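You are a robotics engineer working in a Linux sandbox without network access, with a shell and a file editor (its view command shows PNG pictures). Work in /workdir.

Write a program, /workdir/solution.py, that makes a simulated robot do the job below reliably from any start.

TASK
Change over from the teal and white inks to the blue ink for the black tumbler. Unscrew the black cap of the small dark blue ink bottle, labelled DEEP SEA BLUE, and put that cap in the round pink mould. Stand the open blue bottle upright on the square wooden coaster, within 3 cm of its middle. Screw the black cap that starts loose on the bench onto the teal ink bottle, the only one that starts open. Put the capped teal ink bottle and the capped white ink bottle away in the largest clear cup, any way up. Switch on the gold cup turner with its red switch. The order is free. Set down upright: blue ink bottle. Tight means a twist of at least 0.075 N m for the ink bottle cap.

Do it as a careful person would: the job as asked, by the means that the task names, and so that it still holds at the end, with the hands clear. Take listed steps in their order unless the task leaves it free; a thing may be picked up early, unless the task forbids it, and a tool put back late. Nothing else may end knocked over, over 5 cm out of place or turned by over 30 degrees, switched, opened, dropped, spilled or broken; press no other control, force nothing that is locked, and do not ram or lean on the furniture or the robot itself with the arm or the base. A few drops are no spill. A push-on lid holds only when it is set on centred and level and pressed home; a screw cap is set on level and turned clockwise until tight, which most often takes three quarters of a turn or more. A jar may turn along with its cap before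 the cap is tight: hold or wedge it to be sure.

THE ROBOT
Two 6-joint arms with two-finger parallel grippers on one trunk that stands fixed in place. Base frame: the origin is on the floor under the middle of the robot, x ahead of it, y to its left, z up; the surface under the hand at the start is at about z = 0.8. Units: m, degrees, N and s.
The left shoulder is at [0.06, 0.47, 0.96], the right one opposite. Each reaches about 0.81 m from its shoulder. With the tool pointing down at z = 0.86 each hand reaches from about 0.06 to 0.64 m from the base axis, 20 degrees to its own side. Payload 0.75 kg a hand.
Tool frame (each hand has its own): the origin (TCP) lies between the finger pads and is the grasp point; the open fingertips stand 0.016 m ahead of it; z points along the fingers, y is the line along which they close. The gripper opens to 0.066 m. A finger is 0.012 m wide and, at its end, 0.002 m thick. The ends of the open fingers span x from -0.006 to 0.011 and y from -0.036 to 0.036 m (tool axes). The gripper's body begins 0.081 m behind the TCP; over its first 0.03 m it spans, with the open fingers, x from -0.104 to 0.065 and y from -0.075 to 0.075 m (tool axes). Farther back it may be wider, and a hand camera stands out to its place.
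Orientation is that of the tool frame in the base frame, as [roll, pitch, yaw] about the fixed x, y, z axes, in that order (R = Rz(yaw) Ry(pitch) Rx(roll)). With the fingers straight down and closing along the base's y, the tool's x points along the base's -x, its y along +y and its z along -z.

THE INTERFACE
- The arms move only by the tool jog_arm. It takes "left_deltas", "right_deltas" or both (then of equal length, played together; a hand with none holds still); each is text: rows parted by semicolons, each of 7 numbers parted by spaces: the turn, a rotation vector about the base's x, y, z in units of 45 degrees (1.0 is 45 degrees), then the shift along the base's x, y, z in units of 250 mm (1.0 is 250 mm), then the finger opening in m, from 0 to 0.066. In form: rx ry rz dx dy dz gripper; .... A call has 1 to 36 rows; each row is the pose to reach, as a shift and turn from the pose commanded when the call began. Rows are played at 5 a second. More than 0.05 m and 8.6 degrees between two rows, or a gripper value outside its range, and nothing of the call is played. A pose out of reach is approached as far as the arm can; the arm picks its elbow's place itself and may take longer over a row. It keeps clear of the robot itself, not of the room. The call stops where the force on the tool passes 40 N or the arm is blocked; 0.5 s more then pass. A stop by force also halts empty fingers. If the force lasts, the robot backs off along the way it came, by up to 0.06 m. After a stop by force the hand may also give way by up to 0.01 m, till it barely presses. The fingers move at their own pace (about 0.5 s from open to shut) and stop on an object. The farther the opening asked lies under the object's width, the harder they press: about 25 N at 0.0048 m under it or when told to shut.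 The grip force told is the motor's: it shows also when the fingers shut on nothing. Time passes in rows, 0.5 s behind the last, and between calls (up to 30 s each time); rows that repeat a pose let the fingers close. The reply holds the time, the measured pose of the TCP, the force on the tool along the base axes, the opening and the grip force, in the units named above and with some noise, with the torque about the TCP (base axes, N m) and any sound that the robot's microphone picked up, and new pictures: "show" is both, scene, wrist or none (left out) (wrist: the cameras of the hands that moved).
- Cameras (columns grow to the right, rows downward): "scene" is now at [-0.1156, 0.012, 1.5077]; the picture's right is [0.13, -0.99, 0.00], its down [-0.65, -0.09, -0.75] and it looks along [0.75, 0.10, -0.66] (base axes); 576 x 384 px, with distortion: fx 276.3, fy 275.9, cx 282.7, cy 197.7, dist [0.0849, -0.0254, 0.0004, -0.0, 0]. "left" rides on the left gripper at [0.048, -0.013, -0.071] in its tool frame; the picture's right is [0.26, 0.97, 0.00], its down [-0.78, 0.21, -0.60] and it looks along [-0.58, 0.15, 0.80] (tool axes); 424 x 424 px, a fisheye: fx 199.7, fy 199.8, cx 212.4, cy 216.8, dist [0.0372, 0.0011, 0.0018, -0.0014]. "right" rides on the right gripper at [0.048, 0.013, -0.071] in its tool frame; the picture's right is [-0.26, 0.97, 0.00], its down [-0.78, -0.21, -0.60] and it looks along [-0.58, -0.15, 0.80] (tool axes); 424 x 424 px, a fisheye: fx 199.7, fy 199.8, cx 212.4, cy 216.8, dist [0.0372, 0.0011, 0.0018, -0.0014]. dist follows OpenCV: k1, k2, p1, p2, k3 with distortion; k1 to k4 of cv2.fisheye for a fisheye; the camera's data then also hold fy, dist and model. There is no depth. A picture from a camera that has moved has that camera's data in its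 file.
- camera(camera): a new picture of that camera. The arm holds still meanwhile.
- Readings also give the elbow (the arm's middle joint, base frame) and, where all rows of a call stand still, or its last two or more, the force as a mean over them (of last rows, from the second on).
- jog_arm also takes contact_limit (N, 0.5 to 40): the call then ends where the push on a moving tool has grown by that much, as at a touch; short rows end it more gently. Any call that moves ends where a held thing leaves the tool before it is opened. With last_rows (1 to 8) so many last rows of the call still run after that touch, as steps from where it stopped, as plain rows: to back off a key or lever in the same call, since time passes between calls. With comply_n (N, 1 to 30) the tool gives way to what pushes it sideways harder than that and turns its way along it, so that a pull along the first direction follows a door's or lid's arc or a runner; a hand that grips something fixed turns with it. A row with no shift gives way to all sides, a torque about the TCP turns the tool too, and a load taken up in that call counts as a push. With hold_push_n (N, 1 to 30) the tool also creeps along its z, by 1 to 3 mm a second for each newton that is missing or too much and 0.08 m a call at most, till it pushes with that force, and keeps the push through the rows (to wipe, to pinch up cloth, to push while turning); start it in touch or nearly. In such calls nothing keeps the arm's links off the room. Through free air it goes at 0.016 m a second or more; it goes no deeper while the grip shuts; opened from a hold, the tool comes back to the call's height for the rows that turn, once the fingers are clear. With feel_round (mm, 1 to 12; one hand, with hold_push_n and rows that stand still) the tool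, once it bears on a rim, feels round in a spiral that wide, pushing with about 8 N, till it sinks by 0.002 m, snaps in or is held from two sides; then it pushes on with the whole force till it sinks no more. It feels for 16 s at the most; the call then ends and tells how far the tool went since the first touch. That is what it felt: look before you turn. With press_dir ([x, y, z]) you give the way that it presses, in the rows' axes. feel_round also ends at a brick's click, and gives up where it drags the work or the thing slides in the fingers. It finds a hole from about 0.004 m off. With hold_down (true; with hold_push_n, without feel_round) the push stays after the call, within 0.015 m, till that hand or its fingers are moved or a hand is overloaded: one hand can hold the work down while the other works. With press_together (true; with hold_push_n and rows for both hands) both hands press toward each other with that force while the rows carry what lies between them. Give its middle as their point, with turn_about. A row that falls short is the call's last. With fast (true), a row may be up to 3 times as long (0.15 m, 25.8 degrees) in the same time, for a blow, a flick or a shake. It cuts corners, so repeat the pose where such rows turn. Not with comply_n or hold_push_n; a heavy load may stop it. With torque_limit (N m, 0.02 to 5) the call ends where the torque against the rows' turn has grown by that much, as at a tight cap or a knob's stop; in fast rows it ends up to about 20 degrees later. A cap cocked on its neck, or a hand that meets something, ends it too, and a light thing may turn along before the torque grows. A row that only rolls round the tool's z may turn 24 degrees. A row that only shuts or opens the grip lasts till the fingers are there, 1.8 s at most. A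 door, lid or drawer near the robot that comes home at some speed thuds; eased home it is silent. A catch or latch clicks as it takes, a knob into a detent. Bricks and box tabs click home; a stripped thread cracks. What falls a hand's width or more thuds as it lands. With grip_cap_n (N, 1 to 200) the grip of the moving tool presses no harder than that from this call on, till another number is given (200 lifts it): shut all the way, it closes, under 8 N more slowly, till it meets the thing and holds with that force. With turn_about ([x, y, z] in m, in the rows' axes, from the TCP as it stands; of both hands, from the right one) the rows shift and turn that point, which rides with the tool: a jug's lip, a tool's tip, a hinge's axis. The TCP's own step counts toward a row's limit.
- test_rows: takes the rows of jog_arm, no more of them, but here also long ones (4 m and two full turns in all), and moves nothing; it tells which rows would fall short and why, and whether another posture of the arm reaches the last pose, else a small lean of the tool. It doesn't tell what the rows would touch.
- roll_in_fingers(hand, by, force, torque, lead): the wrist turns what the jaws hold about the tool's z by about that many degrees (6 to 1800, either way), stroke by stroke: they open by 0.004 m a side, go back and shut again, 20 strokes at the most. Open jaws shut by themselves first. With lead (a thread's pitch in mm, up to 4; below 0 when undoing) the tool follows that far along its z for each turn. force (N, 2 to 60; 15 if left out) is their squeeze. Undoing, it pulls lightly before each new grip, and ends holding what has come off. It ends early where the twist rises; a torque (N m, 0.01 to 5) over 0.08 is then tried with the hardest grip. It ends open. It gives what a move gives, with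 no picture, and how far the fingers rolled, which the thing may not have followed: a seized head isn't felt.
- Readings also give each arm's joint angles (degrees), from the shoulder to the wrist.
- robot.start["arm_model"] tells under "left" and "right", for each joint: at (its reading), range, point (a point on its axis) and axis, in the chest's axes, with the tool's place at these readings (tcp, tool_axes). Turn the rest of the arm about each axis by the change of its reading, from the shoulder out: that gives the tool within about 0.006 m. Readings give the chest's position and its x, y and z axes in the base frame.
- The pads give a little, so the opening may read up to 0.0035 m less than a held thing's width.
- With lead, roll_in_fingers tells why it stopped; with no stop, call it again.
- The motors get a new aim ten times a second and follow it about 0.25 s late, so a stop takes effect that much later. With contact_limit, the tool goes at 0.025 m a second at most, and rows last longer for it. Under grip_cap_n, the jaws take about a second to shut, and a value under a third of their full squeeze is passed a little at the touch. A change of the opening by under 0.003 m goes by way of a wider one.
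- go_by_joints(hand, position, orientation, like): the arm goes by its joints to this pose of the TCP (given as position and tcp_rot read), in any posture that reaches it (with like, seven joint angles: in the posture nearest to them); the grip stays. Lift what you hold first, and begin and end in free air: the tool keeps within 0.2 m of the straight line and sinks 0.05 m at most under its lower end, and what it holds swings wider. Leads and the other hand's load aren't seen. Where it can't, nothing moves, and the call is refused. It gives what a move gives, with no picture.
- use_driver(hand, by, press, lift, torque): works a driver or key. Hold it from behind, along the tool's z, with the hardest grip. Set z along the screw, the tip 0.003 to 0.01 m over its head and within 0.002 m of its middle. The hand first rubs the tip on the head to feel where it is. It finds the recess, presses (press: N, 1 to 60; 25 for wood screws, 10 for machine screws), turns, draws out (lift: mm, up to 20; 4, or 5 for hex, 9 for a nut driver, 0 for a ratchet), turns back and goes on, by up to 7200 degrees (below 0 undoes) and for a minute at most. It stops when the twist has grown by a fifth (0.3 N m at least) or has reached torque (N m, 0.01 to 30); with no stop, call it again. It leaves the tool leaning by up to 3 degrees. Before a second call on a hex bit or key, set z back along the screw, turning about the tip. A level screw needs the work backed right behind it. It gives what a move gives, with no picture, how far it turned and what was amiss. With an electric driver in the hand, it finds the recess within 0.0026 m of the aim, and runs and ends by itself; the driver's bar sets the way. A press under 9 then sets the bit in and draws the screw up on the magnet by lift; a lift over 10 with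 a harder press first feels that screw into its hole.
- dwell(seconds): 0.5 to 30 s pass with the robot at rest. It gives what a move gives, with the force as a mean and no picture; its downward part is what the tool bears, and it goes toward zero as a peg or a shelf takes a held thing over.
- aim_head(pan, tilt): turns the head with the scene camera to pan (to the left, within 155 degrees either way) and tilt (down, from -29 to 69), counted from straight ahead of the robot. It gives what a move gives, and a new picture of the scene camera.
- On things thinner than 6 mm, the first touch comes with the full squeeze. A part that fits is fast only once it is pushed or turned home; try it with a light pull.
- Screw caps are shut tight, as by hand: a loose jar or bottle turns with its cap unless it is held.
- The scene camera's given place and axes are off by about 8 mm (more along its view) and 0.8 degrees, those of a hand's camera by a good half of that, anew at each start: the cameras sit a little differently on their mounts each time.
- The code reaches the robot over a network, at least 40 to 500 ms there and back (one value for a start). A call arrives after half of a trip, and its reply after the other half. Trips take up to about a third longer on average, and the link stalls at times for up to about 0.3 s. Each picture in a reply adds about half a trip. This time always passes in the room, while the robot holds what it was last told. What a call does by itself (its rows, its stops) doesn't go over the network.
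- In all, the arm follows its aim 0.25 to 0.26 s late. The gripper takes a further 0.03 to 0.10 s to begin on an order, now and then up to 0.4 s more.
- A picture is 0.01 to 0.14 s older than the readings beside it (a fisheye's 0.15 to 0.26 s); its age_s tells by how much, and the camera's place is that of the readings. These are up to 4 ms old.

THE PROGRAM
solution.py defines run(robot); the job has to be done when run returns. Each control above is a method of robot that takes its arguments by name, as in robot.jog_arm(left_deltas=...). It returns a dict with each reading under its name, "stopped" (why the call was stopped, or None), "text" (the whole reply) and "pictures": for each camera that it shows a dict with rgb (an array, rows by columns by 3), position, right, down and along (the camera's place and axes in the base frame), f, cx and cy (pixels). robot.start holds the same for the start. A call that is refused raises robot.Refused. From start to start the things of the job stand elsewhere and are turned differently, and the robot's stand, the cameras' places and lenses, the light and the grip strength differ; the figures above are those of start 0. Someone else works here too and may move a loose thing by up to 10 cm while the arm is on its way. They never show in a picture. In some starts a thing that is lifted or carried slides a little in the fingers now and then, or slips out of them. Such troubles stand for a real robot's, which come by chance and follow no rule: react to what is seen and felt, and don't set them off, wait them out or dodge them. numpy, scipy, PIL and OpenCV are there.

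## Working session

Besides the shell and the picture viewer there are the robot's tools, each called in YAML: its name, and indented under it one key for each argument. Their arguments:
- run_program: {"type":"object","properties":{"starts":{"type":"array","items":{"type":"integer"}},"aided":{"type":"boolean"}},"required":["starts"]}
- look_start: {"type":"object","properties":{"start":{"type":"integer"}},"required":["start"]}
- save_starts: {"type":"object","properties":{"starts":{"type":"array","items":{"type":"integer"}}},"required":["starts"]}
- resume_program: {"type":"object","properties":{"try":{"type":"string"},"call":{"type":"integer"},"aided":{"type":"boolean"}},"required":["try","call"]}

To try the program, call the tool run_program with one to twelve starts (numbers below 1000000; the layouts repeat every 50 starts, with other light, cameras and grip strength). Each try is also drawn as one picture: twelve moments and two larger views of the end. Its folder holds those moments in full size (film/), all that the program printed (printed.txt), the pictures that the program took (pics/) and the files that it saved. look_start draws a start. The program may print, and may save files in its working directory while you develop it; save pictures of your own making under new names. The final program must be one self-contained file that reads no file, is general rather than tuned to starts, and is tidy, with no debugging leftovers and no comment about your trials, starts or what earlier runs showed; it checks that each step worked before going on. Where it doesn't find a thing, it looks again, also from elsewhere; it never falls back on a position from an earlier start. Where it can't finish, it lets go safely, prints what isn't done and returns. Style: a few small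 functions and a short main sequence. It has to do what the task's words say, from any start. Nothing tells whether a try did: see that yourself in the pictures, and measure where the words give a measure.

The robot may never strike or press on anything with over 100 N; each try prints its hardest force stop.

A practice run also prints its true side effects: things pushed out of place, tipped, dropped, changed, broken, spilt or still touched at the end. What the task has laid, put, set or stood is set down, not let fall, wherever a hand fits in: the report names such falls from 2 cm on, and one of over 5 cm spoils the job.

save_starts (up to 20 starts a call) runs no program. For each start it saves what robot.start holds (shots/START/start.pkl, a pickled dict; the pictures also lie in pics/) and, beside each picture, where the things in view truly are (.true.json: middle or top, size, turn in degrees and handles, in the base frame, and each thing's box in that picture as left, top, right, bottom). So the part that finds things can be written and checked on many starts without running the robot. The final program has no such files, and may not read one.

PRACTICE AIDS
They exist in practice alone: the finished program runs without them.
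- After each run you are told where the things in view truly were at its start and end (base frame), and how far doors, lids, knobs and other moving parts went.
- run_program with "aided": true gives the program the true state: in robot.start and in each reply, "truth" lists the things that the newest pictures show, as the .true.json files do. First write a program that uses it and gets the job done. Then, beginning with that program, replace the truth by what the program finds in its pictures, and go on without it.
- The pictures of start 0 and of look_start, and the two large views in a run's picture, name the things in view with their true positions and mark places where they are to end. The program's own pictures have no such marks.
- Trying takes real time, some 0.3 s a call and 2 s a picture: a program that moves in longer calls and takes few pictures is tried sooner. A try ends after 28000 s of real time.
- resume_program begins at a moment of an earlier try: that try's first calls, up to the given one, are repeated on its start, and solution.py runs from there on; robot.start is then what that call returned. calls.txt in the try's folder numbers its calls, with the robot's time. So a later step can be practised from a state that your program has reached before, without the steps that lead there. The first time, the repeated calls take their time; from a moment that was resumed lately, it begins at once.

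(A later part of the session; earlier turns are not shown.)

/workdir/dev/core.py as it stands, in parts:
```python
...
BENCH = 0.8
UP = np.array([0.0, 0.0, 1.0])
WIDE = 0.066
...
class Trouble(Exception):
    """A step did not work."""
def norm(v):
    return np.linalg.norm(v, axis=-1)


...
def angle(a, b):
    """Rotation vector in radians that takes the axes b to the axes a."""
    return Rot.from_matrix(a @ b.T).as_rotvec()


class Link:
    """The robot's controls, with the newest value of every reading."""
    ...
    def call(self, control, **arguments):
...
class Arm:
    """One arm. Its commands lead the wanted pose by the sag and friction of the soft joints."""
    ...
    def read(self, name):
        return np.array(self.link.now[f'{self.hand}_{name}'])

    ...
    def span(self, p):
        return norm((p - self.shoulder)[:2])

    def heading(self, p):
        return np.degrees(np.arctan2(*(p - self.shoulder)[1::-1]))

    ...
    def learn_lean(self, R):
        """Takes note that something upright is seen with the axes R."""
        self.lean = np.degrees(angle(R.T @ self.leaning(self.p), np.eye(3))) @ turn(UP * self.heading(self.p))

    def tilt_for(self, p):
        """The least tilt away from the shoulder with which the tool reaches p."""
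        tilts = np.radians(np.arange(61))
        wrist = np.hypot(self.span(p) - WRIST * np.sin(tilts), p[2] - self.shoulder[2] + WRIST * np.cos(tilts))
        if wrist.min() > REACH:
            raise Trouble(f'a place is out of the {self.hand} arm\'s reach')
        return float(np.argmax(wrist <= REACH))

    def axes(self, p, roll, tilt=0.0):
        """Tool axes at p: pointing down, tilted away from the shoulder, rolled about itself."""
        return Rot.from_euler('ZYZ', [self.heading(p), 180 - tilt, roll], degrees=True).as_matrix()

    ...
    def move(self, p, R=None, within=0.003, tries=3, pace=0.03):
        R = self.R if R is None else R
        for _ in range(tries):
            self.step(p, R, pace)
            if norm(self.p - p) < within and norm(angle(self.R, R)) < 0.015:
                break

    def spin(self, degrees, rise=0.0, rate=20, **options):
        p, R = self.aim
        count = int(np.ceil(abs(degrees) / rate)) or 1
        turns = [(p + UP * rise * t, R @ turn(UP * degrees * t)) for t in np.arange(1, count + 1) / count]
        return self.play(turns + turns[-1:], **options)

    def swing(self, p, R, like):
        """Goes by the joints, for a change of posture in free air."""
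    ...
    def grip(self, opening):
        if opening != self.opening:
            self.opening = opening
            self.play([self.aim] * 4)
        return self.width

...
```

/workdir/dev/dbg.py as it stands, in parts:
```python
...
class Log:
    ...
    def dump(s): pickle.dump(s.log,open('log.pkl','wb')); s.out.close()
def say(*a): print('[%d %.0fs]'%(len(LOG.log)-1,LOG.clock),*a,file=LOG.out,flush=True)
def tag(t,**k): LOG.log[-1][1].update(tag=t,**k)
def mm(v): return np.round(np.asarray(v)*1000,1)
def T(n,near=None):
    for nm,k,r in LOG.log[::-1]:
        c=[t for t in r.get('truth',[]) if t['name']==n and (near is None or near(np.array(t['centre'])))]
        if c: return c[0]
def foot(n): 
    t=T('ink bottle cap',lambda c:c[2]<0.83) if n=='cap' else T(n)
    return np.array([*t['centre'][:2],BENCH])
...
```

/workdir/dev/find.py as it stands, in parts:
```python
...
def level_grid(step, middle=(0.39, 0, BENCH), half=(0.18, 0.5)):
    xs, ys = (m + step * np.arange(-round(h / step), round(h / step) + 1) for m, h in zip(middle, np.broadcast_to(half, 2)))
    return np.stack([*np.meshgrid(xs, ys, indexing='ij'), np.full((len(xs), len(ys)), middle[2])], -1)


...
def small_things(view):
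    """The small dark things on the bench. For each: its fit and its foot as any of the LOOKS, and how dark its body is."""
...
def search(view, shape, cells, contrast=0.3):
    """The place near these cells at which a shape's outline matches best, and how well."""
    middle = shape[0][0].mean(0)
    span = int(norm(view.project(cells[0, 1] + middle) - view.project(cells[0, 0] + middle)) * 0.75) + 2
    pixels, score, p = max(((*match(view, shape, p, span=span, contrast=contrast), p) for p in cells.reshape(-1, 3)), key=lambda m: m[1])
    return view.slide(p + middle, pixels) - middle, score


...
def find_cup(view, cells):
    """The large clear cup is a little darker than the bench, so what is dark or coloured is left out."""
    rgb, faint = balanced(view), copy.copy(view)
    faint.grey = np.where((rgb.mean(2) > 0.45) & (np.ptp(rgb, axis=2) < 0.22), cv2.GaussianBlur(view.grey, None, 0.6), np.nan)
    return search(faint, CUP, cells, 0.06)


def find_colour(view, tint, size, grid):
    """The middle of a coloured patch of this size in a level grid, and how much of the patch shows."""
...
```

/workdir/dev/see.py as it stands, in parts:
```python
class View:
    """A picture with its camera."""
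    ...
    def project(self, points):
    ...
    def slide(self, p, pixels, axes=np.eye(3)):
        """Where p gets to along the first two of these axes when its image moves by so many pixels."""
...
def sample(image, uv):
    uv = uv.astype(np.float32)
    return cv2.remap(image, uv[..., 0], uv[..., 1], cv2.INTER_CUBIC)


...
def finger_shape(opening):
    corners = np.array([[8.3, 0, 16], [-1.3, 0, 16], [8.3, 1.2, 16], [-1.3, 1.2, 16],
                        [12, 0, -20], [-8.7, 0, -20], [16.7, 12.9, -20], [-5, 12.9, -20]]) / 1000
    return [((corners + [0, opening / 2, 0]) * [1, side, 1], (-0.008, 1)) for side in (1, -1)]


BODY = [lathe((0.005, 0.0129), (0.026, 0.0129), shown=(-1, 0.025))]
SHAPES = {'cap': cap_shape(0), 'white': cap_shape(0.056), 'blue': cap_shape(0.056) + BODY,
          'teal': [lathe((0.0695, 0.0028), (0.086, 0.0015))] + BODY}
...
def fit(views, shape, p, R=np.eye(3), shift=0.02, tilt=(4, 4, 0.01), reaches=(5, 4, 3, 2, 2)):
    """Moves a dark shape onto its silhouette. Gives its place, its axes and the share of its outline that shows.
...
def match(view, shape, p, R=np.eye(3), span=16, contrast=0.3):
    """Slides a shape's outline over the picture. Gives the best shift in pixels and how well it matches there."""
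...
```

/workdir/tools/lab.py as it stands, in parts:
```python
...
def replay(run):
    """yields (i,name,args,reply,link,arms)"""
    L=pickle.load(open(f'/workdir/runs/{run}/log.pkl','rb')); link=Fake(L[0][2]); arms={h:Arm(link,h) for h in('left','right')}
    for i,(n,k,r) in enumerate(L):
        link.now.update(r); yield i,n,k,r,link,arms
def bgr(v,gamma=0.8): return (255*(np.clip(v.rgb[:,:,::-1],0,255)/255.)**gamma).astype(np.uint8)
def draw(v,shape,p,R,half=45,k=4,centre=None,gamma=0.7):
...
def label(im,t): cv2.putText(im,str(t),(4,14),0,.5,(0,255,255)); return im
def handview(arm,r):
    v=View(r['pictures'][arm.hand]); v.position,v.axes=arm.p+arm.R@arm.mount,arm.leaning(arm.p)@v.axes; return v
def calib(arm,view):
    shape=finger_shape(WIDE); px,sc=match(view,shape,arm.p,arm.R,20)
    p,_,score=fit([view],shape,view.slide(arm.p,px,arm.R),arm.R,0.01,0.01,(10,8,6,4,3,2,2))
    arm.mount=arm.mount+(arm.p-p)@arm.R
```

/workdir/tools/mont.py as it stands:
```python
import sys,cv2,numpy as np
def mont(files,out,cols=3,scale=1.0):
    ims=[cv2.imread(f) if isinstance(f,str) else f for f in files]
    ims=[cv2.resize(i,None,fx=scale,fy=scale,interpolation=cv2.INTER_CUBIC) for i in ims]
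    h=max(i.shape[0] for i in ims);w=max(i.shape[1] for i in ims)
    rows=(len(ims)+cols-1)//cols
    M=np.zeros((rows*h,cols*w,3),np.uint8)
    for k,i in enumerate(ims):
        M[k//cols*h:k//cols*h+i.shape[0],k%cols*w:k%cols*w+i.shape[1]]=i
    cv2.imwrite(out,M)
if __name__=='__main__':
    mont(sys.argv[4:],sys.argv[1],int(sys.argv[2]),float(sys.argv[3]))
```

```bash
cd /workdir && cat > dev/skills.py <<'E'


HOVER, CARRY = BENCH + 0.13, BENCH + 0.19
CAP_FOOT, CAP_GRIP, BODY_GRIP = 0.056, 0.0185, 0.045
CAP_WIDTH, BODY_WIDTH = 0.021, 0.028
FINGER_BULK = [(0.016, (-0.006, 0.011), (0, 0.003)), (-0.005, (-0.007, 0.014), (0, 0.009)), (-0.02, (-0.009, 0.018), (0, 0.014)),
               (-0.045, (-0.015, 0.035), (0, 0.026)), (-0.07, (-0.02, 0.04, 0.07), (-0.01, 0.03))]


def at(p, z):
    return np.array([p[0], p[1], z])


def need(condition, otherwise):
    if not condition:
        raise Trouble(otherwise)


def park(arm):
    spot = arm.shoulder + [0.24, 0, 0.16]
    if norm(arm.p - spot) > 0.04:
        arm.lean = np.zeros(3)
        arm.swing(spot, arm.axes(spot, 0), [0, -20, 0, 90, 0, 109, 0])


def see_fingers(views, p, R, opening, tilt):
    """Where a hand that is read at p, R shows in these views."""
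    shape, tips = finger_shape(opening), R[:, 2] * 0.01
    pixels, _ = match(views[0], shape, p, R, span=26)
    p = views[0].slide(p + tips, pixels, views[0].axes) - tips
    p, R, _ = fit(views[:1], shape, p, R, 0.01, 0.01, (10, 8, 6, 4))
    return fit(views, shape, p, R, 0.01, tilt, (10, 8, 6, 4, 3, 2, 2))


def calibrate(arm):
    """Finds where the hand's camera truly sits, by the fingertips in its picture."""
    p, _, score = see_fingers([arm.look()], arm.p, arm.R, WIDE, 0.01)
    say('calib', arm.hand, mm((arm.p - p) @ arm.R), round(score, 2))
    arm.mount = arm.mount + (arm.p - p) @ arm.R


def roll_to(arm, roll):
    if abs(roll - arm.roll) > 4:
        arm.spin(roll - arm.roll)


def travel(arm, p, roll=None, tilt=0.0, within=0.004):
    """Rises first, goes across, and only then comes down to p."""
    height = max(p[2], min(arm.p[2], CARRY))
    for spot in (at(arm.p, height), at(p, height), p):
        if norm(spot - arm.p) > 0.008 or spot is p:
            arm.move(spot, arm.axes(spot, arm.roll, max(tilt, arm.tilt_for(spot))), within if spot is p else 0.015, 2)
    if roll is not None:
        roll_to(arm, roll)


def locate(arm, name, p, roll, tilt=0.0):
    """Finds an upright thing near p and measures it from two sides, and by it how the hand truly leans."""
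    shape = SHAPES[name]
    arm.grip(WIDE)
    for half in (0.05, 0.02):
        travel(arm, at(p, HOVER), roll - np.copysign(90, roll), tilt)
        views = [arm.look()]
        tag('locate', name=name, p=p)
        p, score = search(views[0], shape, level_grid(0.02, p, half))
        say('search', name, p, round(score, 2))
        need(score > 0.5, f'the {name} was not seen')
        if norm((p - arm.p)[:2]) < 0.015:
            break
    roll_to(arm, roll)
    views.append(arm.look())
    tag('locate2', name=name, p=p)
    p, R, _ = fit(views[:1], shape, p, shift=(0.02, 0.02, 0.002), tilt=(2, 2, 0.01))
    p, R, score = fit(views, shape, p, R, reaches=(10, 8, 6, 4, 3, 2, 2))
    p = arm.p + R.T @ (p - arm.p)
    say('locate', p, 'seen lean', Rot.from_matrix(R).as_rotvec(degrees=True).round(1), 'score', round(score, 2), 'body', [round(body_shade(v, p), 2) for v in views], truth(name, p))
    need(score > 0.5 and abs(p[2] - BENCH) < 0.015, f'the {name} was not seen')
    arm.learn_lean(R)
    return p


def body_shade(view, p):
    """How bright a bottle's body is, as a share of the bench round it."""
    toward = at(view.position - p, 0) / norm((view.position - p)[:2])
    body = p + toward * 0.013 + np.linspace(0.01, 0.04, 12)[:, None, None] * UP + np.linspace(-0.006, 0.006, 5)[:, None] * np.cross(UP, toward)
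    return float(np.median(sample(view.grey, view.project(body))) / np.percentile(sample(view.grey, view.project(level_grid(0.01, p, 0.05))), 70))


def track(arm, name, p):
    q, _, score = fit([arm.look()], SHAPES[name], p, shift=(0.005, 0.005, 0.0003), tilt=0.01, reaches=(8, 6, 4, 3, 2, 2))
    say('  track drift', mm(q - p), 'off', mm(arm.p - q), round(score, 2))
    need(score > 0.4, f'the {name} is no longer where it was')
    return q


def descend(arm, name, p, heights, roll, tilt=0.0):
    for height in heights:
        arm.step(p + UP * height, arm.axes(p, roll, tilt), 0.01)
        p = track(arm, name, p)
    return p


def free_roll(arm, p, opening, others, liked):
    """The roll at which the fingers at p keep farthest from the other things, given as (foot, radius)."""
    hand = np.array([[x, side * (opening / 2 + y), z] for side in (1, -1) for z, xs, ys in FINGER_BULK for x in xs for y in ys])

    def room(roll):
        points = p + hand @ arm.axes(p, roll).T
        points = points[points[:, 2] < BENCH + 0.1]
        return min([0.02] + [norm((points - q)[:, :2]).min() - radius for q, radius in others]) - 1e-5 * abs(roll - liked)
    return max(range(-160, 161, 10), key=room)


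def take(arm, name, p, height, width, roll, tilt=0.0):
    """Grips a measured thing with the TCP so high above its foot."""
    arm.grip(width + 0.016)
    p = descend(arm, name, p, height + np.array([0.035, 0.012, 0.004, 0]), roll, tilt)
    arm.foot = (p - arm.p) @ arm.R * [1, 0, 1]
    arm.grip(0)
    say('take', name, 'roll', roll, 'width', arm.width, 'foot', mm(arm.foot), 'force', arm.read('gripper_force'))
    need(abs(arm.width - width + 0.002) < 0.004, f'the {name} was not gripped well')
    return p


def touch_down(arm, p, R):
    """Lowers the held thing until it is borne, which is about where its foot gets to p."""
    p = p - R @ arm.foot
    for height in np.arange(0.012, -0.02, -0.005):
        arm.step(p + UP * height, R, 0.01, learn=False)
        say('  touch', mm(height), mm(arm.p - p))
        if arm.p[2] > p[2] + height + 0.0025 and height < 0.01:
            return
    raise Trouble('a thing could not be set down')


def let_go(arm, top=HOVER):
    arm.step(arm.p, arm.R, learn=False)
    arm.grip(arm.width + 0.013)
    arm.move(arm.p + UP * 0.035, within=0.01, tries=1, pace=0.01)
    travel(arm, at(arm.p, max(top, arm.p[2])), within=0.02)


def hangs(arm, p):
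    """Lifts the cap of the bottle at p a little, and tells whether the bottle comes along."""
    before = arm.p
    arm.move(before + UP * 0.02, tries=1, pace=0.005)
    view = arm.look()
    scores = [fit([view], BODY, foot, shift=(0.002, 0.002, 0.0005), tilt=1, reaches=(3, 2, 2))[2] for foot in (p + arm.p - before, p)]
    tag('hangs', p=p, before=before)
    say('hangs', np.round(scores, 2))
    return scores[0] > scores[1]


def hand_over(turner, holder):
    """Brings the bottle up between the arms, where the other hand takes it by the body."""
    side = np.sign(turner.shoulder[1])
    travel(turner, np.array([0.32, 0.1 * side, 1.045]), -60 * side)
    body = turner.p + turner.R @ turner.foot + UP * 0.027
    want = holder.axes(body, 0, 90)
    body = body + want[:, 2] * 0.005 + want[:, 0] * 0.002
    holder.grip(WIDE)
    holder.swing(body - want[:, 2] * 0.085, want, [abs(holder.heading(body)), 0, 0, 130, 0, -40, 0])
    holder.move(body - want[:, 2] * 0.06, want)
    views = [turner.look()]
    tag('hold_a')
    roll_to(turner, -125 * side)
    views.append(turner.look())
    tag('hold_b')
    p, R, score = see_fingers(views, holder.p, holder.R, WIDE, 4)
    say('holder seen', mm(p - holder.p), np.degrees(angle(R, holder.R)).round(1), round(score, 2))
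    need(turner.width > CAP_WIDTH - 0.003, 'the bottle slid in the fingers')
    holder.move(body - (p - holder.p), holder.R @ R.T @ want, within=0.0015, pace=0.015)
    holder.grip(0)
    show(turner, f'held {holder.width}')
    need(abs(holder.width - BODY_WIDTH + 0.003) < 0.004, 'the bottle was not gripped well by its body')


def hand_back(holder):
    holder.grip(WIDE)
    holder.move(holder.p - holder.R[:, 2] * 0.09, within=0.02, pace=0.02)
    park(holder)


def above(arm, p, height, roll, finder):
    """Goes over a thing near p by the hand's camera, and gives its place."""
    for _ in range(4):
        travel(arm, at(p, height), roll)
        view = arm.look()
        tag('above', p=p)
        p, score = finder(view, p)
        say('above', p, round(score, 2))
        need(score > 0.45, 'a place to set something down was not seen')
        if norm((p - arm.p)[:2]) < 0.02:
            return p
    raise Trouble('a place to set something down could not be reached')


def into_cup(arm, cup, roll):
    """Stands the held bottle in the cup, by the wall that lies on the narrow side of the hand."""
    cup = above(arm, cup, CARRY, roll, lambda view, p: find_cup(view, level_grid(0.03, p, 0.12)))
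    side = -arm.axes(cup, roll)[:, 0]
    for height, out in ((0.105, 0.015), (0.07, 0.019), (0.035, 0.019)):
        R = arm.axes(cup, roll, arm.tilt_for(cup + side * out + UP * (height + arm.foot[2])))
        arm.step(cup + side * out + UP * height - R @ arm.foot, R, 0.015)
        view = arm.look()
        tag('cup', p=cup)
        seen, score = find_cup(view, level_grid(0.01, cup, 0.01))
        say('  cup', mm(seen - cup), round(score, 2))
        cup = seen if score > 0.45 else cup
    touch_down(arm, cup + side * 0.017 + UP * 0.002, arm.axes(cup, roll, arm.tilt_for(cup + side * 0.02 + UP * 0.09)))
    show(arm, 'in cup')
    let_go(arm)
    show(arm, 'let go')
    return cup
E
cat > dev/main.py <<'E'


FLAT = {'mould': (pink, 0.1, 0.81), 'coaster': (wood, 0.11, 0.812)}


class Job:
    """The job's steps, and what is known of the bench."""

    def __init__(self, robot):
        self.link = Link(robot)
        self.left, self.right = self.arms = Arm(self.link, 'left'), Arm(self.link, 'right')

    def survey(self, pan=0):
        for arm in self.arms:
            park(arm)
        view = self.view = View(self.link.call('aim_head', pan=pan, tilt=52)['pictures']['scene'])
        tag('survey')
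        self.place = {name: find_colour(view, tint, size, level_grid(0.004, (0.39, 0, z)))[0] for name, (tint, size, z) in FLAT.items()}
        self.place['cup'] = find_cup(view, level_grid(0.04))[0]
        self.things = small_things(view)

    def likely(self, name):
        """The places where this thing may stand, the likeliest first."""
        look, dark = {'cap': (0, 0), 'white': (1, -1), 'blue': (1, 1), 'teal': (2, 0)}[name]
        ranked = sorted(self.things, key=lambda thing: -thing[0][look] / max(*thing[0], 15) - dark * thing[2])
        feet = [feet[look] for _, feet, _ in ranked]
        return [p for p in feet if min(norm((p - q)[:2]) - r for q, r in zip(self.place.values(), (0.05, 0.05, 0.035))) > 0]

    def flat(self, arm, name, roll):
        tint, size, z = FLAT[name]
        return above(arm, at(self.place[name], z), BENCH + 0.17, roll, lambda view, p: find_colour(view, tint, size, level_grid(0.003, p, 0.2)))

    def white_away(self):
        arm = self.left
        p = self.likely('white')[0]
        roll = free_roll(arm, p + UP * 0.0745, 0.037, [(self.place['cup'], 0.042)], 90)
        p = locate(arm, 'white', p, roll)
        take(arm, 'white', p, CAP_FOOT + CAP_GRIP, CAP_WIDTH, roll)
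        into_cup(arm, self.place['cup'], 90)

    def open_blue(self):
        arm, holder = self.right, self.left
        p = locate(arm, 'blue', self.likely('blue')[0], 60)
        take(arm, 'blue', p, CAP_FOOT + CAP_GRIP, CAP_WIDTH, 60)
        hand_over(arm, holder)
        for _ in range(3):
            arm.spin(-20, rate=10)
            show(arm, 'loosen')
        arm.spin(-140, 0.0012)
        show(arm, 'loosened')
        hand_back(holder)
        p = self.flat(arm, 'coaster', 165)
        touch_down(arm, p, arm.axes(p, 165))
        show(arm, 'on coaster')
        p = arm.p + arm.R @ arm.foot
        arm.step(arm.p, arm.R, push=6, learn=False)
        arm.spin(-330, 0.0012)
        show(arm, 'unscrewed')
        arm.step(arm.p, arm.R, learn=False)
        need(not hangs(arm, p), 'the cap did not come off')
        show(arm, 'lifted')
        arm.move(arm.p + UP * 0.03, tries=1, pace=0.01)
        show(arm, 'lifted more')
        arm.foot = UP * CAP_GRIP
        p = at(self.flat(arm, 'mould', arm.roll), BENCH + 0.003)
        touch_down(arm, p, arm.axes(p, arm.roll))
        let_go(arm)
        show(arm, 'cap in mould')

    def fetch_teal(self):
        """Gives the open bottle's place, after bringing it to where the left hand can stand upright over it."""
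        p = self.likely('teal')[0]
        arm = self.left if self.left.span(p) < max(0.59, self.right.span(p)) else self.right
        if arm is self.left and arm.span(p) < 0.562:
            return p
        tilt = arm.tilt_for(p + UP * 0.06)
        others = [(q, 0.06) for q in self.place.values()] + [(self.likely('cap')[0], 0.02)]
        seed, p = p, locate(arm, 'teal', p, 0, tilt)
        others = [(q + p - seed, radius) for q, radius in others]
        take(arm, 'teal', p, BODY_GRIP, BODY_WIDTH, 0, tilt)
        spots = [q for q in level_grid(0.01, (0.37, 0, p[2]), (0.13, 0.3)).reshape(-1, 3) if self.left.span(q) < 0.54 and arm.span(q) < 0.57]
        spot = min(spots, key=lambda q: norm(q - p) + 10 * sum(max(0, r + 0.05 - norm((q - o)[:2])) for o, r in others))
        clear = all(norm((np.linspace(p, spot, 30) - o)[:, :2]).min() > r + 0.025 for o, r in others)
        say('relay', arm.hand, tilt, p, spot, clear)
        travel(arm, at(spot, arm.p[2] + (0.015 if clear else 0.05)), tilt=tilt)
        touch_down(arm, spot, arm.axes(spot, 0, tilt))
        let_go(arm)
        show(arm, 'relayed')
        if arm is self.right:
            park(arm)
        return spot

    def cap_teal(self):
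        arm, holder = self.left, self.right
        p = locate(arm, 'teal', self.fetch_teal(), -160)
        p = descend(arm, 'teal', p, [0.135], -160)
        arm.grip(0.04)
        lean, drift = arm.lean, descend(arm, 'teal', p, (0.11, 0.092), -160) - p
        cap = self.likely('cap')[0]
        roll = free_roll(arm, cap + UP * CAP_GRIP, 0.037, [(self.place['cup'], 0.042), (p, 0.014)], -160)
        cap = locate(arm, 'cap', cap, roll)
        take(arm, 'cap', cap, CAP_GRIP, CAP_WIDTH, roll)
        travel(arm, at(arm.p, HOVER))
        arm.lean = lean
        travel(arm, p + UP * 0.145, -160)
        p = descend(arm, 'teal', p, [0.135], -160) + drift
        R = arm.axes(p, -160)
        for height in (0.092, 0.076):
            arm.step(p + UP * height - R @ arm.foot, R, 0.005)
        arm.step(p + UP * (CAP_FOOT + 0.003) - R @ arm.foot, R, 0.004, push=7, learn=False)
        show(arm, f'pushed {mm(arm.p + arm.R @ arm.foot - p)}')
        arm.spin(320, -0.003)
        show(arm, f'spun {mm(arm.p + arm.R @ arm.foot - p)}')
        need((arm.p + arm.R @ arm.foot - p)[2] < CAP_FOOT + 0.006, 'the cap did not go on')
        arm.foot = (p - arm.p) @ arm.R * UP
        arm.step(arm.p, arm.R, learn=False)
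        need(hangs(arm, p), 'the cap did not take')
        hand_over(arm, holder)
        reply = arm.spin(250, rate=8, torque_limit=0.13)
        show(arm, 'tight')
        need(reply['stopped'] and arm.width > 0.018, 'the cap did not get tight')
        hand_back(holder)
        into_cup(arm, self.place['cup'], -90)

    def switch_on(self):
        arm = self.left
        p, score = find_colour(self.view, red, 0.02, level_grid(0.002, (0.67, 0.2, 0.945), (0.1, 0.25)))
        say('switch', p, round(score, 2))
        tilt = max(30, arm.tilt_for(p + UP * 0.04))
        arm.grip(WIDE)
        for height in (0.07, 0.035):
            R = arm.axes(p, 170, tilt)
            travel(arm, p + UP * height - R[:, 2] * 0.016, 170, tilt)
            view = arm.look()
            tag('switch', p=p)
            p, score = find_colour(view, red, 0.02, level_grid(0.0005, p, 0.06))
            say('switch', p, round(score, 2))
        arm.grip(0)
        for height in np.arange(0.015, -0.016, -0.003):
            goal = p + [0.006, 0, height] - R[:, 2] * 0.016
            arm.step(goal, R, 0.01, learn=False)
            arm.look()
            say('  press', mm(height), mm(arm.p - goal), arm.read('ft_force'), T('turner switch').get('now'), {k: v for k, v in self.link.now.items() if 'heard' in k})
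            if arm.p[2] > goal[2] + 0.005:
                break
        travel(arm, arm.p + UP * 0.06, tilt=tilt)
        arm.grip(WIDE)
        say(self.link.call('dwell', seconds=1)['text'])
        arm.look()
        tag('switched')


def run(robot):
    robot = Log(robot)
    job = Job(robot)
    try:
        job.survey()
        for arm in job.arms:
            calibrate(arm)
        for step in (job.white_away, job.open_blue, job.cap_teal, job.switch_on):
            say('=====', step.__name__)
            try:
                step()
            except Trouble as trouble:
                print(step.__name__, trouble)
                say('TROUBLE', trouble)
                break
            job.survey()
    finally:
        robot.dump()
E
python3 - <<'E'
s=open('/workdir/dev/dbg.py').read()
s=s[:s.index('def foot(n)')]+'''NAMES={'blue':'blue ink bottle','white':'white ink bottle','teal':'teal ink bottle','cap':'ink bottle cap'}
def truth(name,p):
    t=T(NAMES[name],lambda c:norm((c-p)[:2])<.04)
    return t and ('true',mm(np.array(t['centre'])-p)[:2].tolist())
def show(arm,label):
    LOG.camera(camera=arm.hand); tr=LOG.log[-1][2].get('truth',[]); near=lambda t:norm((np.array(t['centre'])-arm.p)[:2])
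    bs=sorted([t for t in tr if t['name'].endswith('ink bottle')],key=near); cs=sorted([t for t in tr if t['name']=='ink bottle cap'],key=near)
    out=''
    if bs and near(bs[0])<.05: b=bs[0]; out+=f" {b['name'][:5]} {b['centre']} tilt {b['tilt']} yaw {b['yaw']:.0f}"
    else: b=None
    if cs and near(cs[0])<.05:
        c=cs[0]; out+=f" cap {mm(np.array(c['centre'])-b['centre']).astype(int).tolist() if b else c['centre']} tilt {c['tilt']}"+(f" rel {(c['yaw']-b['yaw'])%360:.0f}" if b else '')
    for t in tr:
        if t['name'] in('large mixing cup','wooden coaster','coaster mould') and near(t)<.05: out+=f" in {t['name'].split()[-1]} {t['centre']}"
    say(label,'| tcp',arm.p.round(3),'roll %.0f'%arm.roll,'w',arm.width,'Fz',arm.read('ft_force')[2],'Mz',arm.read('moment')[2],'|'+out)
'''
open('/workdir/dev/dbg.py','w').write(s)
E
cat > mk.sh <<'E'
cd /workdir; cat dev/core.py dev/see.py dev/find.py dev/dbg.py dev/skills.py dev/main.py > solution.py; python3 -m pyflakes solution.py 2>/dev/null | grep -v unused; python3 -m py_compile solution.py
E
sh mk.sh
```

```text
(no output)
```

run_program:
  starts: [26,5]
  aided: true

```text
start 26: the program ran to its end; ended at 85 s after 62 calls; force stops 0; side effects: none; picture: runs/017_start26/film.png
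truly, at the start (base frame, m): blue ink bottle middle [0.3, -0.1, 0.843], turned -90.0 degrees; coaster mould middle [0.255, -0.318, 0.807], turned 136.0 degrees; wooden coaster middle [0.438, -0.172, 0.806], turned -89.0 degrees; teal ink bottle middle [0.266, 0.098, 0.843], turned 150.0 degrees; large mixing cup middle [0.394, 0.165, 0.845], turned -173.0 degrees; white ink bottle middle [0.3, 0.25, 0.843], turned -90.0 degrees; turner switch middle [0.65, 0.254, 0.941], turned to -12.0 degrees (shut -12.0, open 12.0); ink bottle cap middle [0.3, 0.25, 0.873], turned -90.0 degrees; ink bottle cap middle [0.32, 0.13, 0.817], turned -90.0 degrees; mixing cup middle [0.515, 0.37, 0.833], turned -94.0 degrees; ink bottle cap middle [0.596, -0.479, 0.873], turned -91.0 degrees; ink bottle cap middle [0.596, -0.429, 0.873], turned -69.0 degrees; ink bottle cap middle [0.597, -0.373, 0.873], turned -89.0 degrees; mixing cup middle [0.525, 0.455, 0.833], turned -108.0 degrees; drive socket middle [0.65, 0.203, 0.896], turned to 0.0 degrees (shut 0.0, open 360.0); yellow ink bottle middle [0.596, -0.479, 0.843], turned -91.0 degrees
truly, at the end (base frame, m): blue ink bottle middle [0.3, -0.1, 0.843], turned -90.0 degrees; coaster mould middle [0.255, -0.318, 0.807], turned 136.0 degrees; wooden coaster middle [0.438, -0.172, 0.806], turned -89.0 degrees; teal ink bottle middle [0.266, 0.098, 0.843], turned 150.0 degrees; large mixing cup middle [0.396, 0.164, 0.845], turned -177.0 degrees; white ink bottle middle [0.384, 0.153, 0.847], turned -94.0 degrees; turner switch middle [0.65, 0.254, 0.941], turned to -12.0 degrees (shut -12.0, open 12.0); ink bottle cap middle [0.32, 0.13, 0.817], turned -90.0 degrees; ink bottle cap middle [0.384, 0.153, 0.877], turned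 -94.0 degrees; ink bottle cap middle [0.3, -0.1, 0.873], turned -90.0 degrees; mixing cup middle [0.525, 0.455, 0.833], turned -108.0 degrees; mixing cup middle [0.515, 0.37, 0.833], turned -94.0 degrees; drive socket middle [0.65, 0.203, 0.896], turned to 0.0 degrees (shut 0.0, open 360.0); sponge middle [0.52, 0.61, 0.816]; cup turner middle [0.649, 0.133, 0.869], turned -90.0 degrees; turner arm middle [0.65, 0.045, 0.896], turned 90.0 degrees
truly, parts that move: turner switch turns from -12 (shut) to 12 (open) degrees: -12 at the start, -12 to -12 on the way, -12 at the end; drive socket turns from 0 (shut) to 360 (open) degrees: 0 at the start, 0 to 0 on the way, 0 at the end
open_blue the blue was not seen

start 5: the program ran to its end; ended at 112 s after 78 calls; force stops 0; side effects: ink deep sea blue/cap is still touched; picture: runs/017_start5/film.png
truly, at the start (base frame, m): blue ink bottle middle [0.3, -0.15, 0.843], turned -90.0 degrees; coaster mould middle [0.281, -0.427, 0.807], turned -15.0 degrees; wooden coaster middle [0.338, -0.241, 0.806], turned -87.0 degrees; teal ink bottle middle [0.424, -0.134, 0.843], turned 148.0 degrees; large mixing cup middle [0.33, 0.274, 0.845], turned 4.0 degrees; white ink bottle middle [0.3, 0.2, 0.843], turned -90.0 degrees; turner switch middle [0.65, 0.204, 0.941], turned to -12.0 degrees (shut -12.0, open 12.0); ink bottle cap middle [0.3, -0.15, 0.873], turned -90.0 degrees; ink bottle cap middle [0.3, 0.2, 0.873], turned -90.0 degrees; ink bottle cap middle [0.32, 0.08, 0.817], turned -90.0 degrees
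truly, at the end (base frame, m): blue ink bottle middle [0.322, -0.105, 1.018], turned -147.0 degrees; coaster mould middle [0.281, -0.427, 0.807], turned -15.0 degrees; wooden coaster middle [0.338, -0.241, 0.806], turned -87.0 degrees; teal ink bottle middle [0.424, -0.134, 0.843], turned 148.0 degrees; large mixing cup middle [0.331, 0.27, 0.845], turned 0.0 degrees; white ink bottle middle [0.323, 0.256, 0.847], turned -100.0 degrees; turner switch middle [0.65, 0.204, 0.941], turned to -12.0 degrees (shut -12.0, open 12.0); ink bottle cap middle [0.321, -0.098, 1.047], turned -147.0 degrees; ink bottle cap middle [0.32, 0.08, 0.817], turned -90.0 degrees; turner arm middle [0.65, -0.005, 0.896], turned 90.0 degrees; black tumbler middle [0.65, -0.115, 0.895], turned 90.0 degrees; ink bottle cap middle [0.323, 0.256, 0.877], turned -100.0 degrees; parchment sheet middle [0.665, -0.161, 0.801], its own corners [[0.502, 0.022, 0.8], [0.524, -0.362, 0.805], [0.829, -0.344, 0.805], [0.806, 0.04, 0.8]], 100% lying open; drive socket middle [0.65, 0.153, 0.896], turned to 0.0 degrees (shut 0.0, open 360.0); cup turner middle [0.649, 0.083, 0.869], turned -90.0 degrees; ink bottle cap middle [0.597, -0.423, 0.873], turned -89.0 degrees
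truly, parts that move: turner switch turns from -12 (shut) to 12 (open) degrees: -12 at the start, -12 to -12 on the way, -12 at the end; drive socket turns from 0 (shut) to 360 (open) degrees: 0 at the start, 0 to 0 on the way, 0 at the end
open_blue the bottle was not gripped well by its body
```

```bash
cd /workdir && for s in 26 5; do echo "== $s"; cat runs/017_start$s/debug.txt; done
cat > tools/pics.py <<'E'
# usage: pics.py run tag[,tag] [cols] [scale] -> view/a.png
from lab import *
ims=[]
for run in sys.argv[1].split(','):
  for i,n,k,r,link,arms in replay(run):
    if r.get('pictures') and (k.get('tag') in sys.argv[2].split(',') or str(i) in sys.argv[2].split(',')):
        for c,p in r['pictures'].items(): ims.append(label(bgr(View(p)),f"{run[9:]} {i} {k.get('tag','')}"))
mont(ims,'/workdir/view/a.png',int(sys.argv[3]) if len(sys.argv)>3 else 4,float(sys.argv[4]) if len(sys.argv)>4 else .8)
E
python3 tools/pics.py 017_start5 hold_a,hold_b,78,cup
```

```text
== 26
[3 3s] calib left [-0.6 -1.  -3.3] 0.96
[4 3s] calib right [-2.5 -3.1 -4.3] 0.99
[4 3s] ===== white_away
[8 11s] search white [0.3037 0.2484 0.8   ] 0.95
[11 14s] search white [0.3045 0.2463 0.8   ] 0.92
[13 16s] locate [0.3019 0.2447 0.7983] seen lean [ 1.2 -3.3  0. ] score 0.93 body [0.7, 0.74] ('true', [-1.9, 5.3])
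[16 20s]   track drift [-0.4 -2.5  0.2] off [  1.1   2.2 110.5] 0.98
[18 22s]   track drift [-0.2 -0.3  0.4] off [-0.9 -0.1 86. ] 0.94
[20 24s]   track drift [-0.3  0.1  0.4] off [-0.2  0.8 77.3] 0.98
[22 25s]   track drift [0.3 0.1 0.2] off [ 1.1 -0.6 74. ] 0.94
[23 27s] take white roll 90 width 0.0201 foot [-0.3 -0.  74. ] force 21.1
[28 34s] above [0.3964 0.1627 0.8   ] 0.77
[31 38s] above [0.3955 0.1581 0.8   ] 1.0
[33 40s]   cup [0. 0. 0.] 1.0
[35 43s]   cup [ 0.4 -1.2  0. ] 1.0
[37 45s]   cup [-0.6  0.3  0. ] 0.99
[38 47s]   touch 12.0 [ 1.3  1.1 13.1]
[39 49s]   touch 7.0 [ 0.3 -0.2  7. ]
[40 50s]   touch 2.0 [-0.6  0.6  2.4]
[41 52s]   touch -3.0 [ 0.8 -0.4  1.1]
[42 52s] in cup | tcp [0.385 0.145 0.877] roll 85 w 0.0201 Fz 3.1 Mz -0.03 | white [0.384, 0.152, 0.847] tilt 1 yaw -90 cap [1, 0, 30] tilt 1 rel 0 in cup [0.394, 0.165, 0.845]
[48 60s] let go | tcp [0.386 0.144 0.931] roll 81 w 0.0333 Fz -2.3 Mz 0.0 | white [0.384, 0.153, 0.847] tilt 0 yaw -94 cap [0, 0, 30] tilt 0 rel 0 in cup [0.396, 0.164, 0.845]
[50 64s] ===== open_blue
[55 75s] search blue [0.2698 0.0966 0.8   ] 0.55
[60 83s] search blue [0.2644 0.0886 0.8   ] 0.55
[62 85s] locate [0.2673 0.0937 0.7866] seen lean [2.8 1.1 0. ] score 0.37 body [0.62, 0.52] None
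[62 85s] TROUBLE the blue was not seen
== 5
[4 5s] calib left [-4.3  3.4  3. ] 0.94
[5 5s] calib right [-0.8  0.2 -7.1] 0.96
[5 5s] ===== white_away
[10 16s] search white [0.2955 0.2006 0.8   ] 0.99
[12 18s] locate [0.2964 0.2034 0.8024] seen lean [-2.7  2.6 -0. ] score 0.86 body [0.77, 0.63] ('true', [3.6, -3.4])
[15 22s]   track drift [ 1.  -1.3 -0.2] off [ -1.1   0.6 110. ] 0.96
[17 24s]   track drift [ 0.6  0.2 -0.3] off [-1.3  0.2 84.9] 0.98
[19 26s]   track drift [ 0.5  0.1 -0.2] off [-0.9 -0.4 77.9] 0.99
[21 28s]   track drift [-0.1 -0.  -0.2] off [-0.5  1.4 73.2] 1.0
[22 29s] take white roll 70 width 0.02 foot [-1.2  0.  73.2] force 32.7
[27 36s] above [0.3226 0.2725 0.8   ] 1.0
[29 39s]   cup [ 4.  -0.5  0. ] 1.0
[31 41s]   cup [-0.9  2.2  0. ] 1.0
[33 44s]   cup [ 1.6 -1.3  0. ] 0.95
[34 46s]   touch 12.0 [ 0.9 -0.2 11.1]
[35 48s]   touch 7.0 [-0.1  1.3  6.1]
[36 49s]   touch 2.0 [1.1 0.2 2.7]
[37 51s]   touch -3.0 [ 2.3 -0.6  2.1]
[38 51s] in cup | tcp [0.32  0.26  0.877] roll 93 w 0.0199 Fz 12.0 Mz -0.07 | white [0.321, 0.257, 0.846] tilt 0 yaw -95 cap [0, 0, 30] tilt 0 rel 0 in cup [0.329, 0.271, 0.845]
[44 60s] let go | tcp [0.322 0.26  0.929] roll 101 w 0.033 Fz -1.2 Mz 0.02 | white [0.323, 0.256, 0.847] tilt 0 yaw -100 cap [0, 0, 30] tilt 0 rel 0 in cup [0.331, 0.27, 0.845]
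[46 63s] ===== open_blue
[51 74s] search blue [ 0.2958 -0.1462  0.8   ] 0.94
[53 76s] locate [ 0.2968 -0.1503  0.8   ] seen lean [ 2.6  1.3 -0. ] score 0.89 body [0.55, 0.3] ('true', [3.2, 0.3])
[56 80s]   track drift [ 1.   0.4 -0. ] off [ -2.4  -0.7 110.1] 0.7
[58 82s]   track drift [ 0.5 -0.1  0. ] off [-1.4  0.  86.5] 0.69
[60 84s]   track drift [0.1 0.3 0.1] off [ 0.1 -0.4 77.1] 0.69
[62 86s]   track drift [-0.2 -0.1  0.2] off [-0.  -0.5 73.7] 0.67
[63 88s] take blue roll 60 width 0.0207 foot [-0.   0.  73.7] force 33.0
[73 104s] holder seen [ 6.4 -7.3 31.2] [-12.4  -8.1 -14.5] 0.23
[78 112s] held 0.0002 | tcp [ 0.318 -0.1    1.048] roll 125 w 0.0199 Fz -0.5 Mz 0.03 | blue  [0.322, -0.105, 1.018] tilt 14 yaw -147 cap [-1, 7, 29] tilt 14 rel 0
[78 112s] TROUBLE the bottle was not gripped well by its body
```

View /workdir/view/a.png

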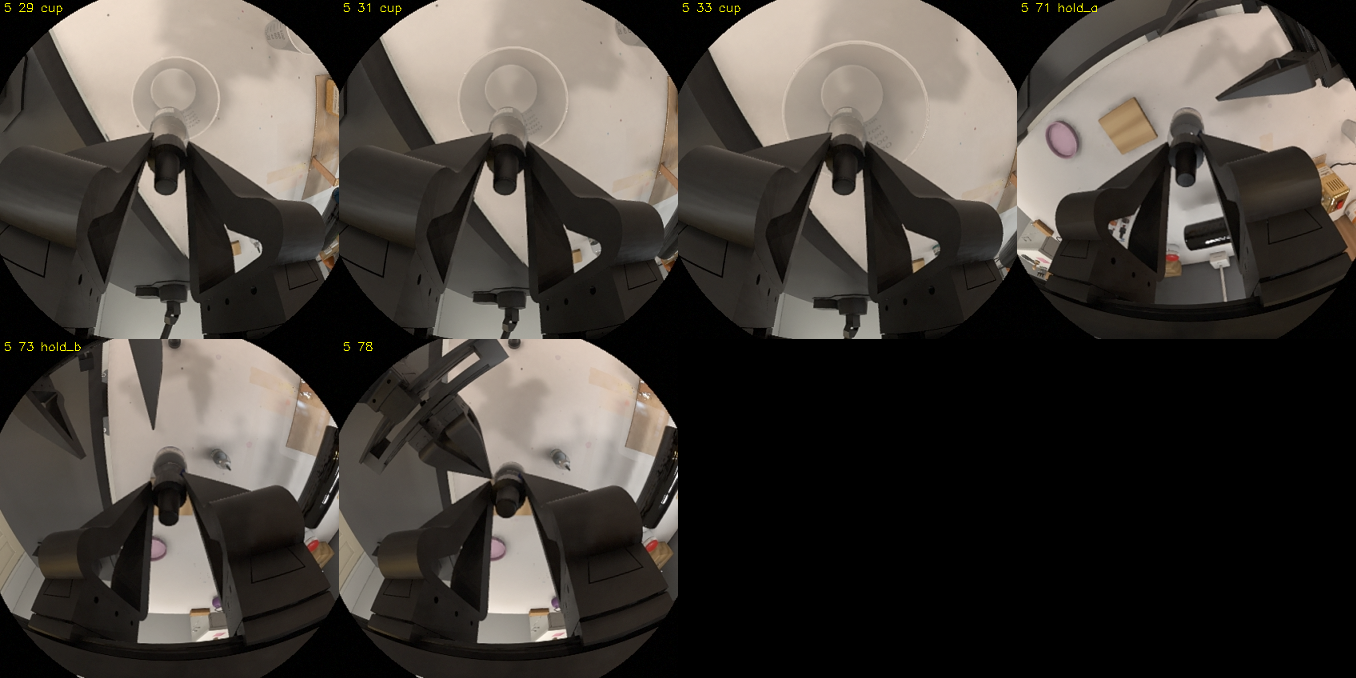

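```bash
cd /workdir/tools && cat > t_hold.py <<'E'
from lab import *
def see(views,p,R,tilt):
    shape, tips = finger_shape(WIDE), R[:, 2] * 0.01
    pixels, s = match(views[0], shape, p, R, span=36)
    p = views[0].slide(p + tips, pixels, views[0].axes) - tips
    p, R, _ = fit(views[:1], shape, p, R, 0.01, 0.01, (10, 8, 6, 4))
    return fit(views, shape, p, R, 0.01, tilt, (10, 8, 6, 4, 3, 2, 2))
ims=[]
for run,th in (('015_start26','left'),('015_start76','left'),('017_start5','right')):
    V={}
    for i,n,k,r,link,arms in replay(run):
        if n=='camera' and i<6: calib(arms[k['camera']],handview(arms[k['camera']],r))
        if k.get('tag') in('hold_a','hold_b'):
            H=arms['right' if th=='left' else 'left']; V[k['tag']]=handview(arms[th],r); p0,R0=H.p,H.R
    for views in ([V['hold_b']],[V['hold_b'],V['hold_a']]):
        p,R,s=see(views,p0,R0,(2,.01,3)); print(run,len(views),mm((p-p0)@R0),(np.degrees(angle(R,R0))@R0).round(1),round(s,2))
    for v in views: ims.append(draw(v,finger_shape(WIDE),p,R,(110,70),2))
mont(ims,'../view/a.png',2,1.3)
E
python3 t_hold.py
```

```text
015_start26 1 [ 0.4 -3.9 -4. ] [-2.2  0.  -4.6] 0.52
015_start26 2 [ 2.5 -3.5 -3.3] [-3.1  0.  -4. ] 0.41
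015_start76 1 [ 0.1 -4.  -4. ] [-2.2  0.  -5.1] 0.52
015_start76 2 [ 1.3 -4.2 -3.9] [-2.3  0.  -3.3] 0.48
017_start5 1 [ -5.2 -31.2  -0.5] [ 6.1  0.  -5.1] 0.6
017_start5 2 [ -5.1 -30.6  -3.5] [ 8.3  0.  -4.4] 0.56
```

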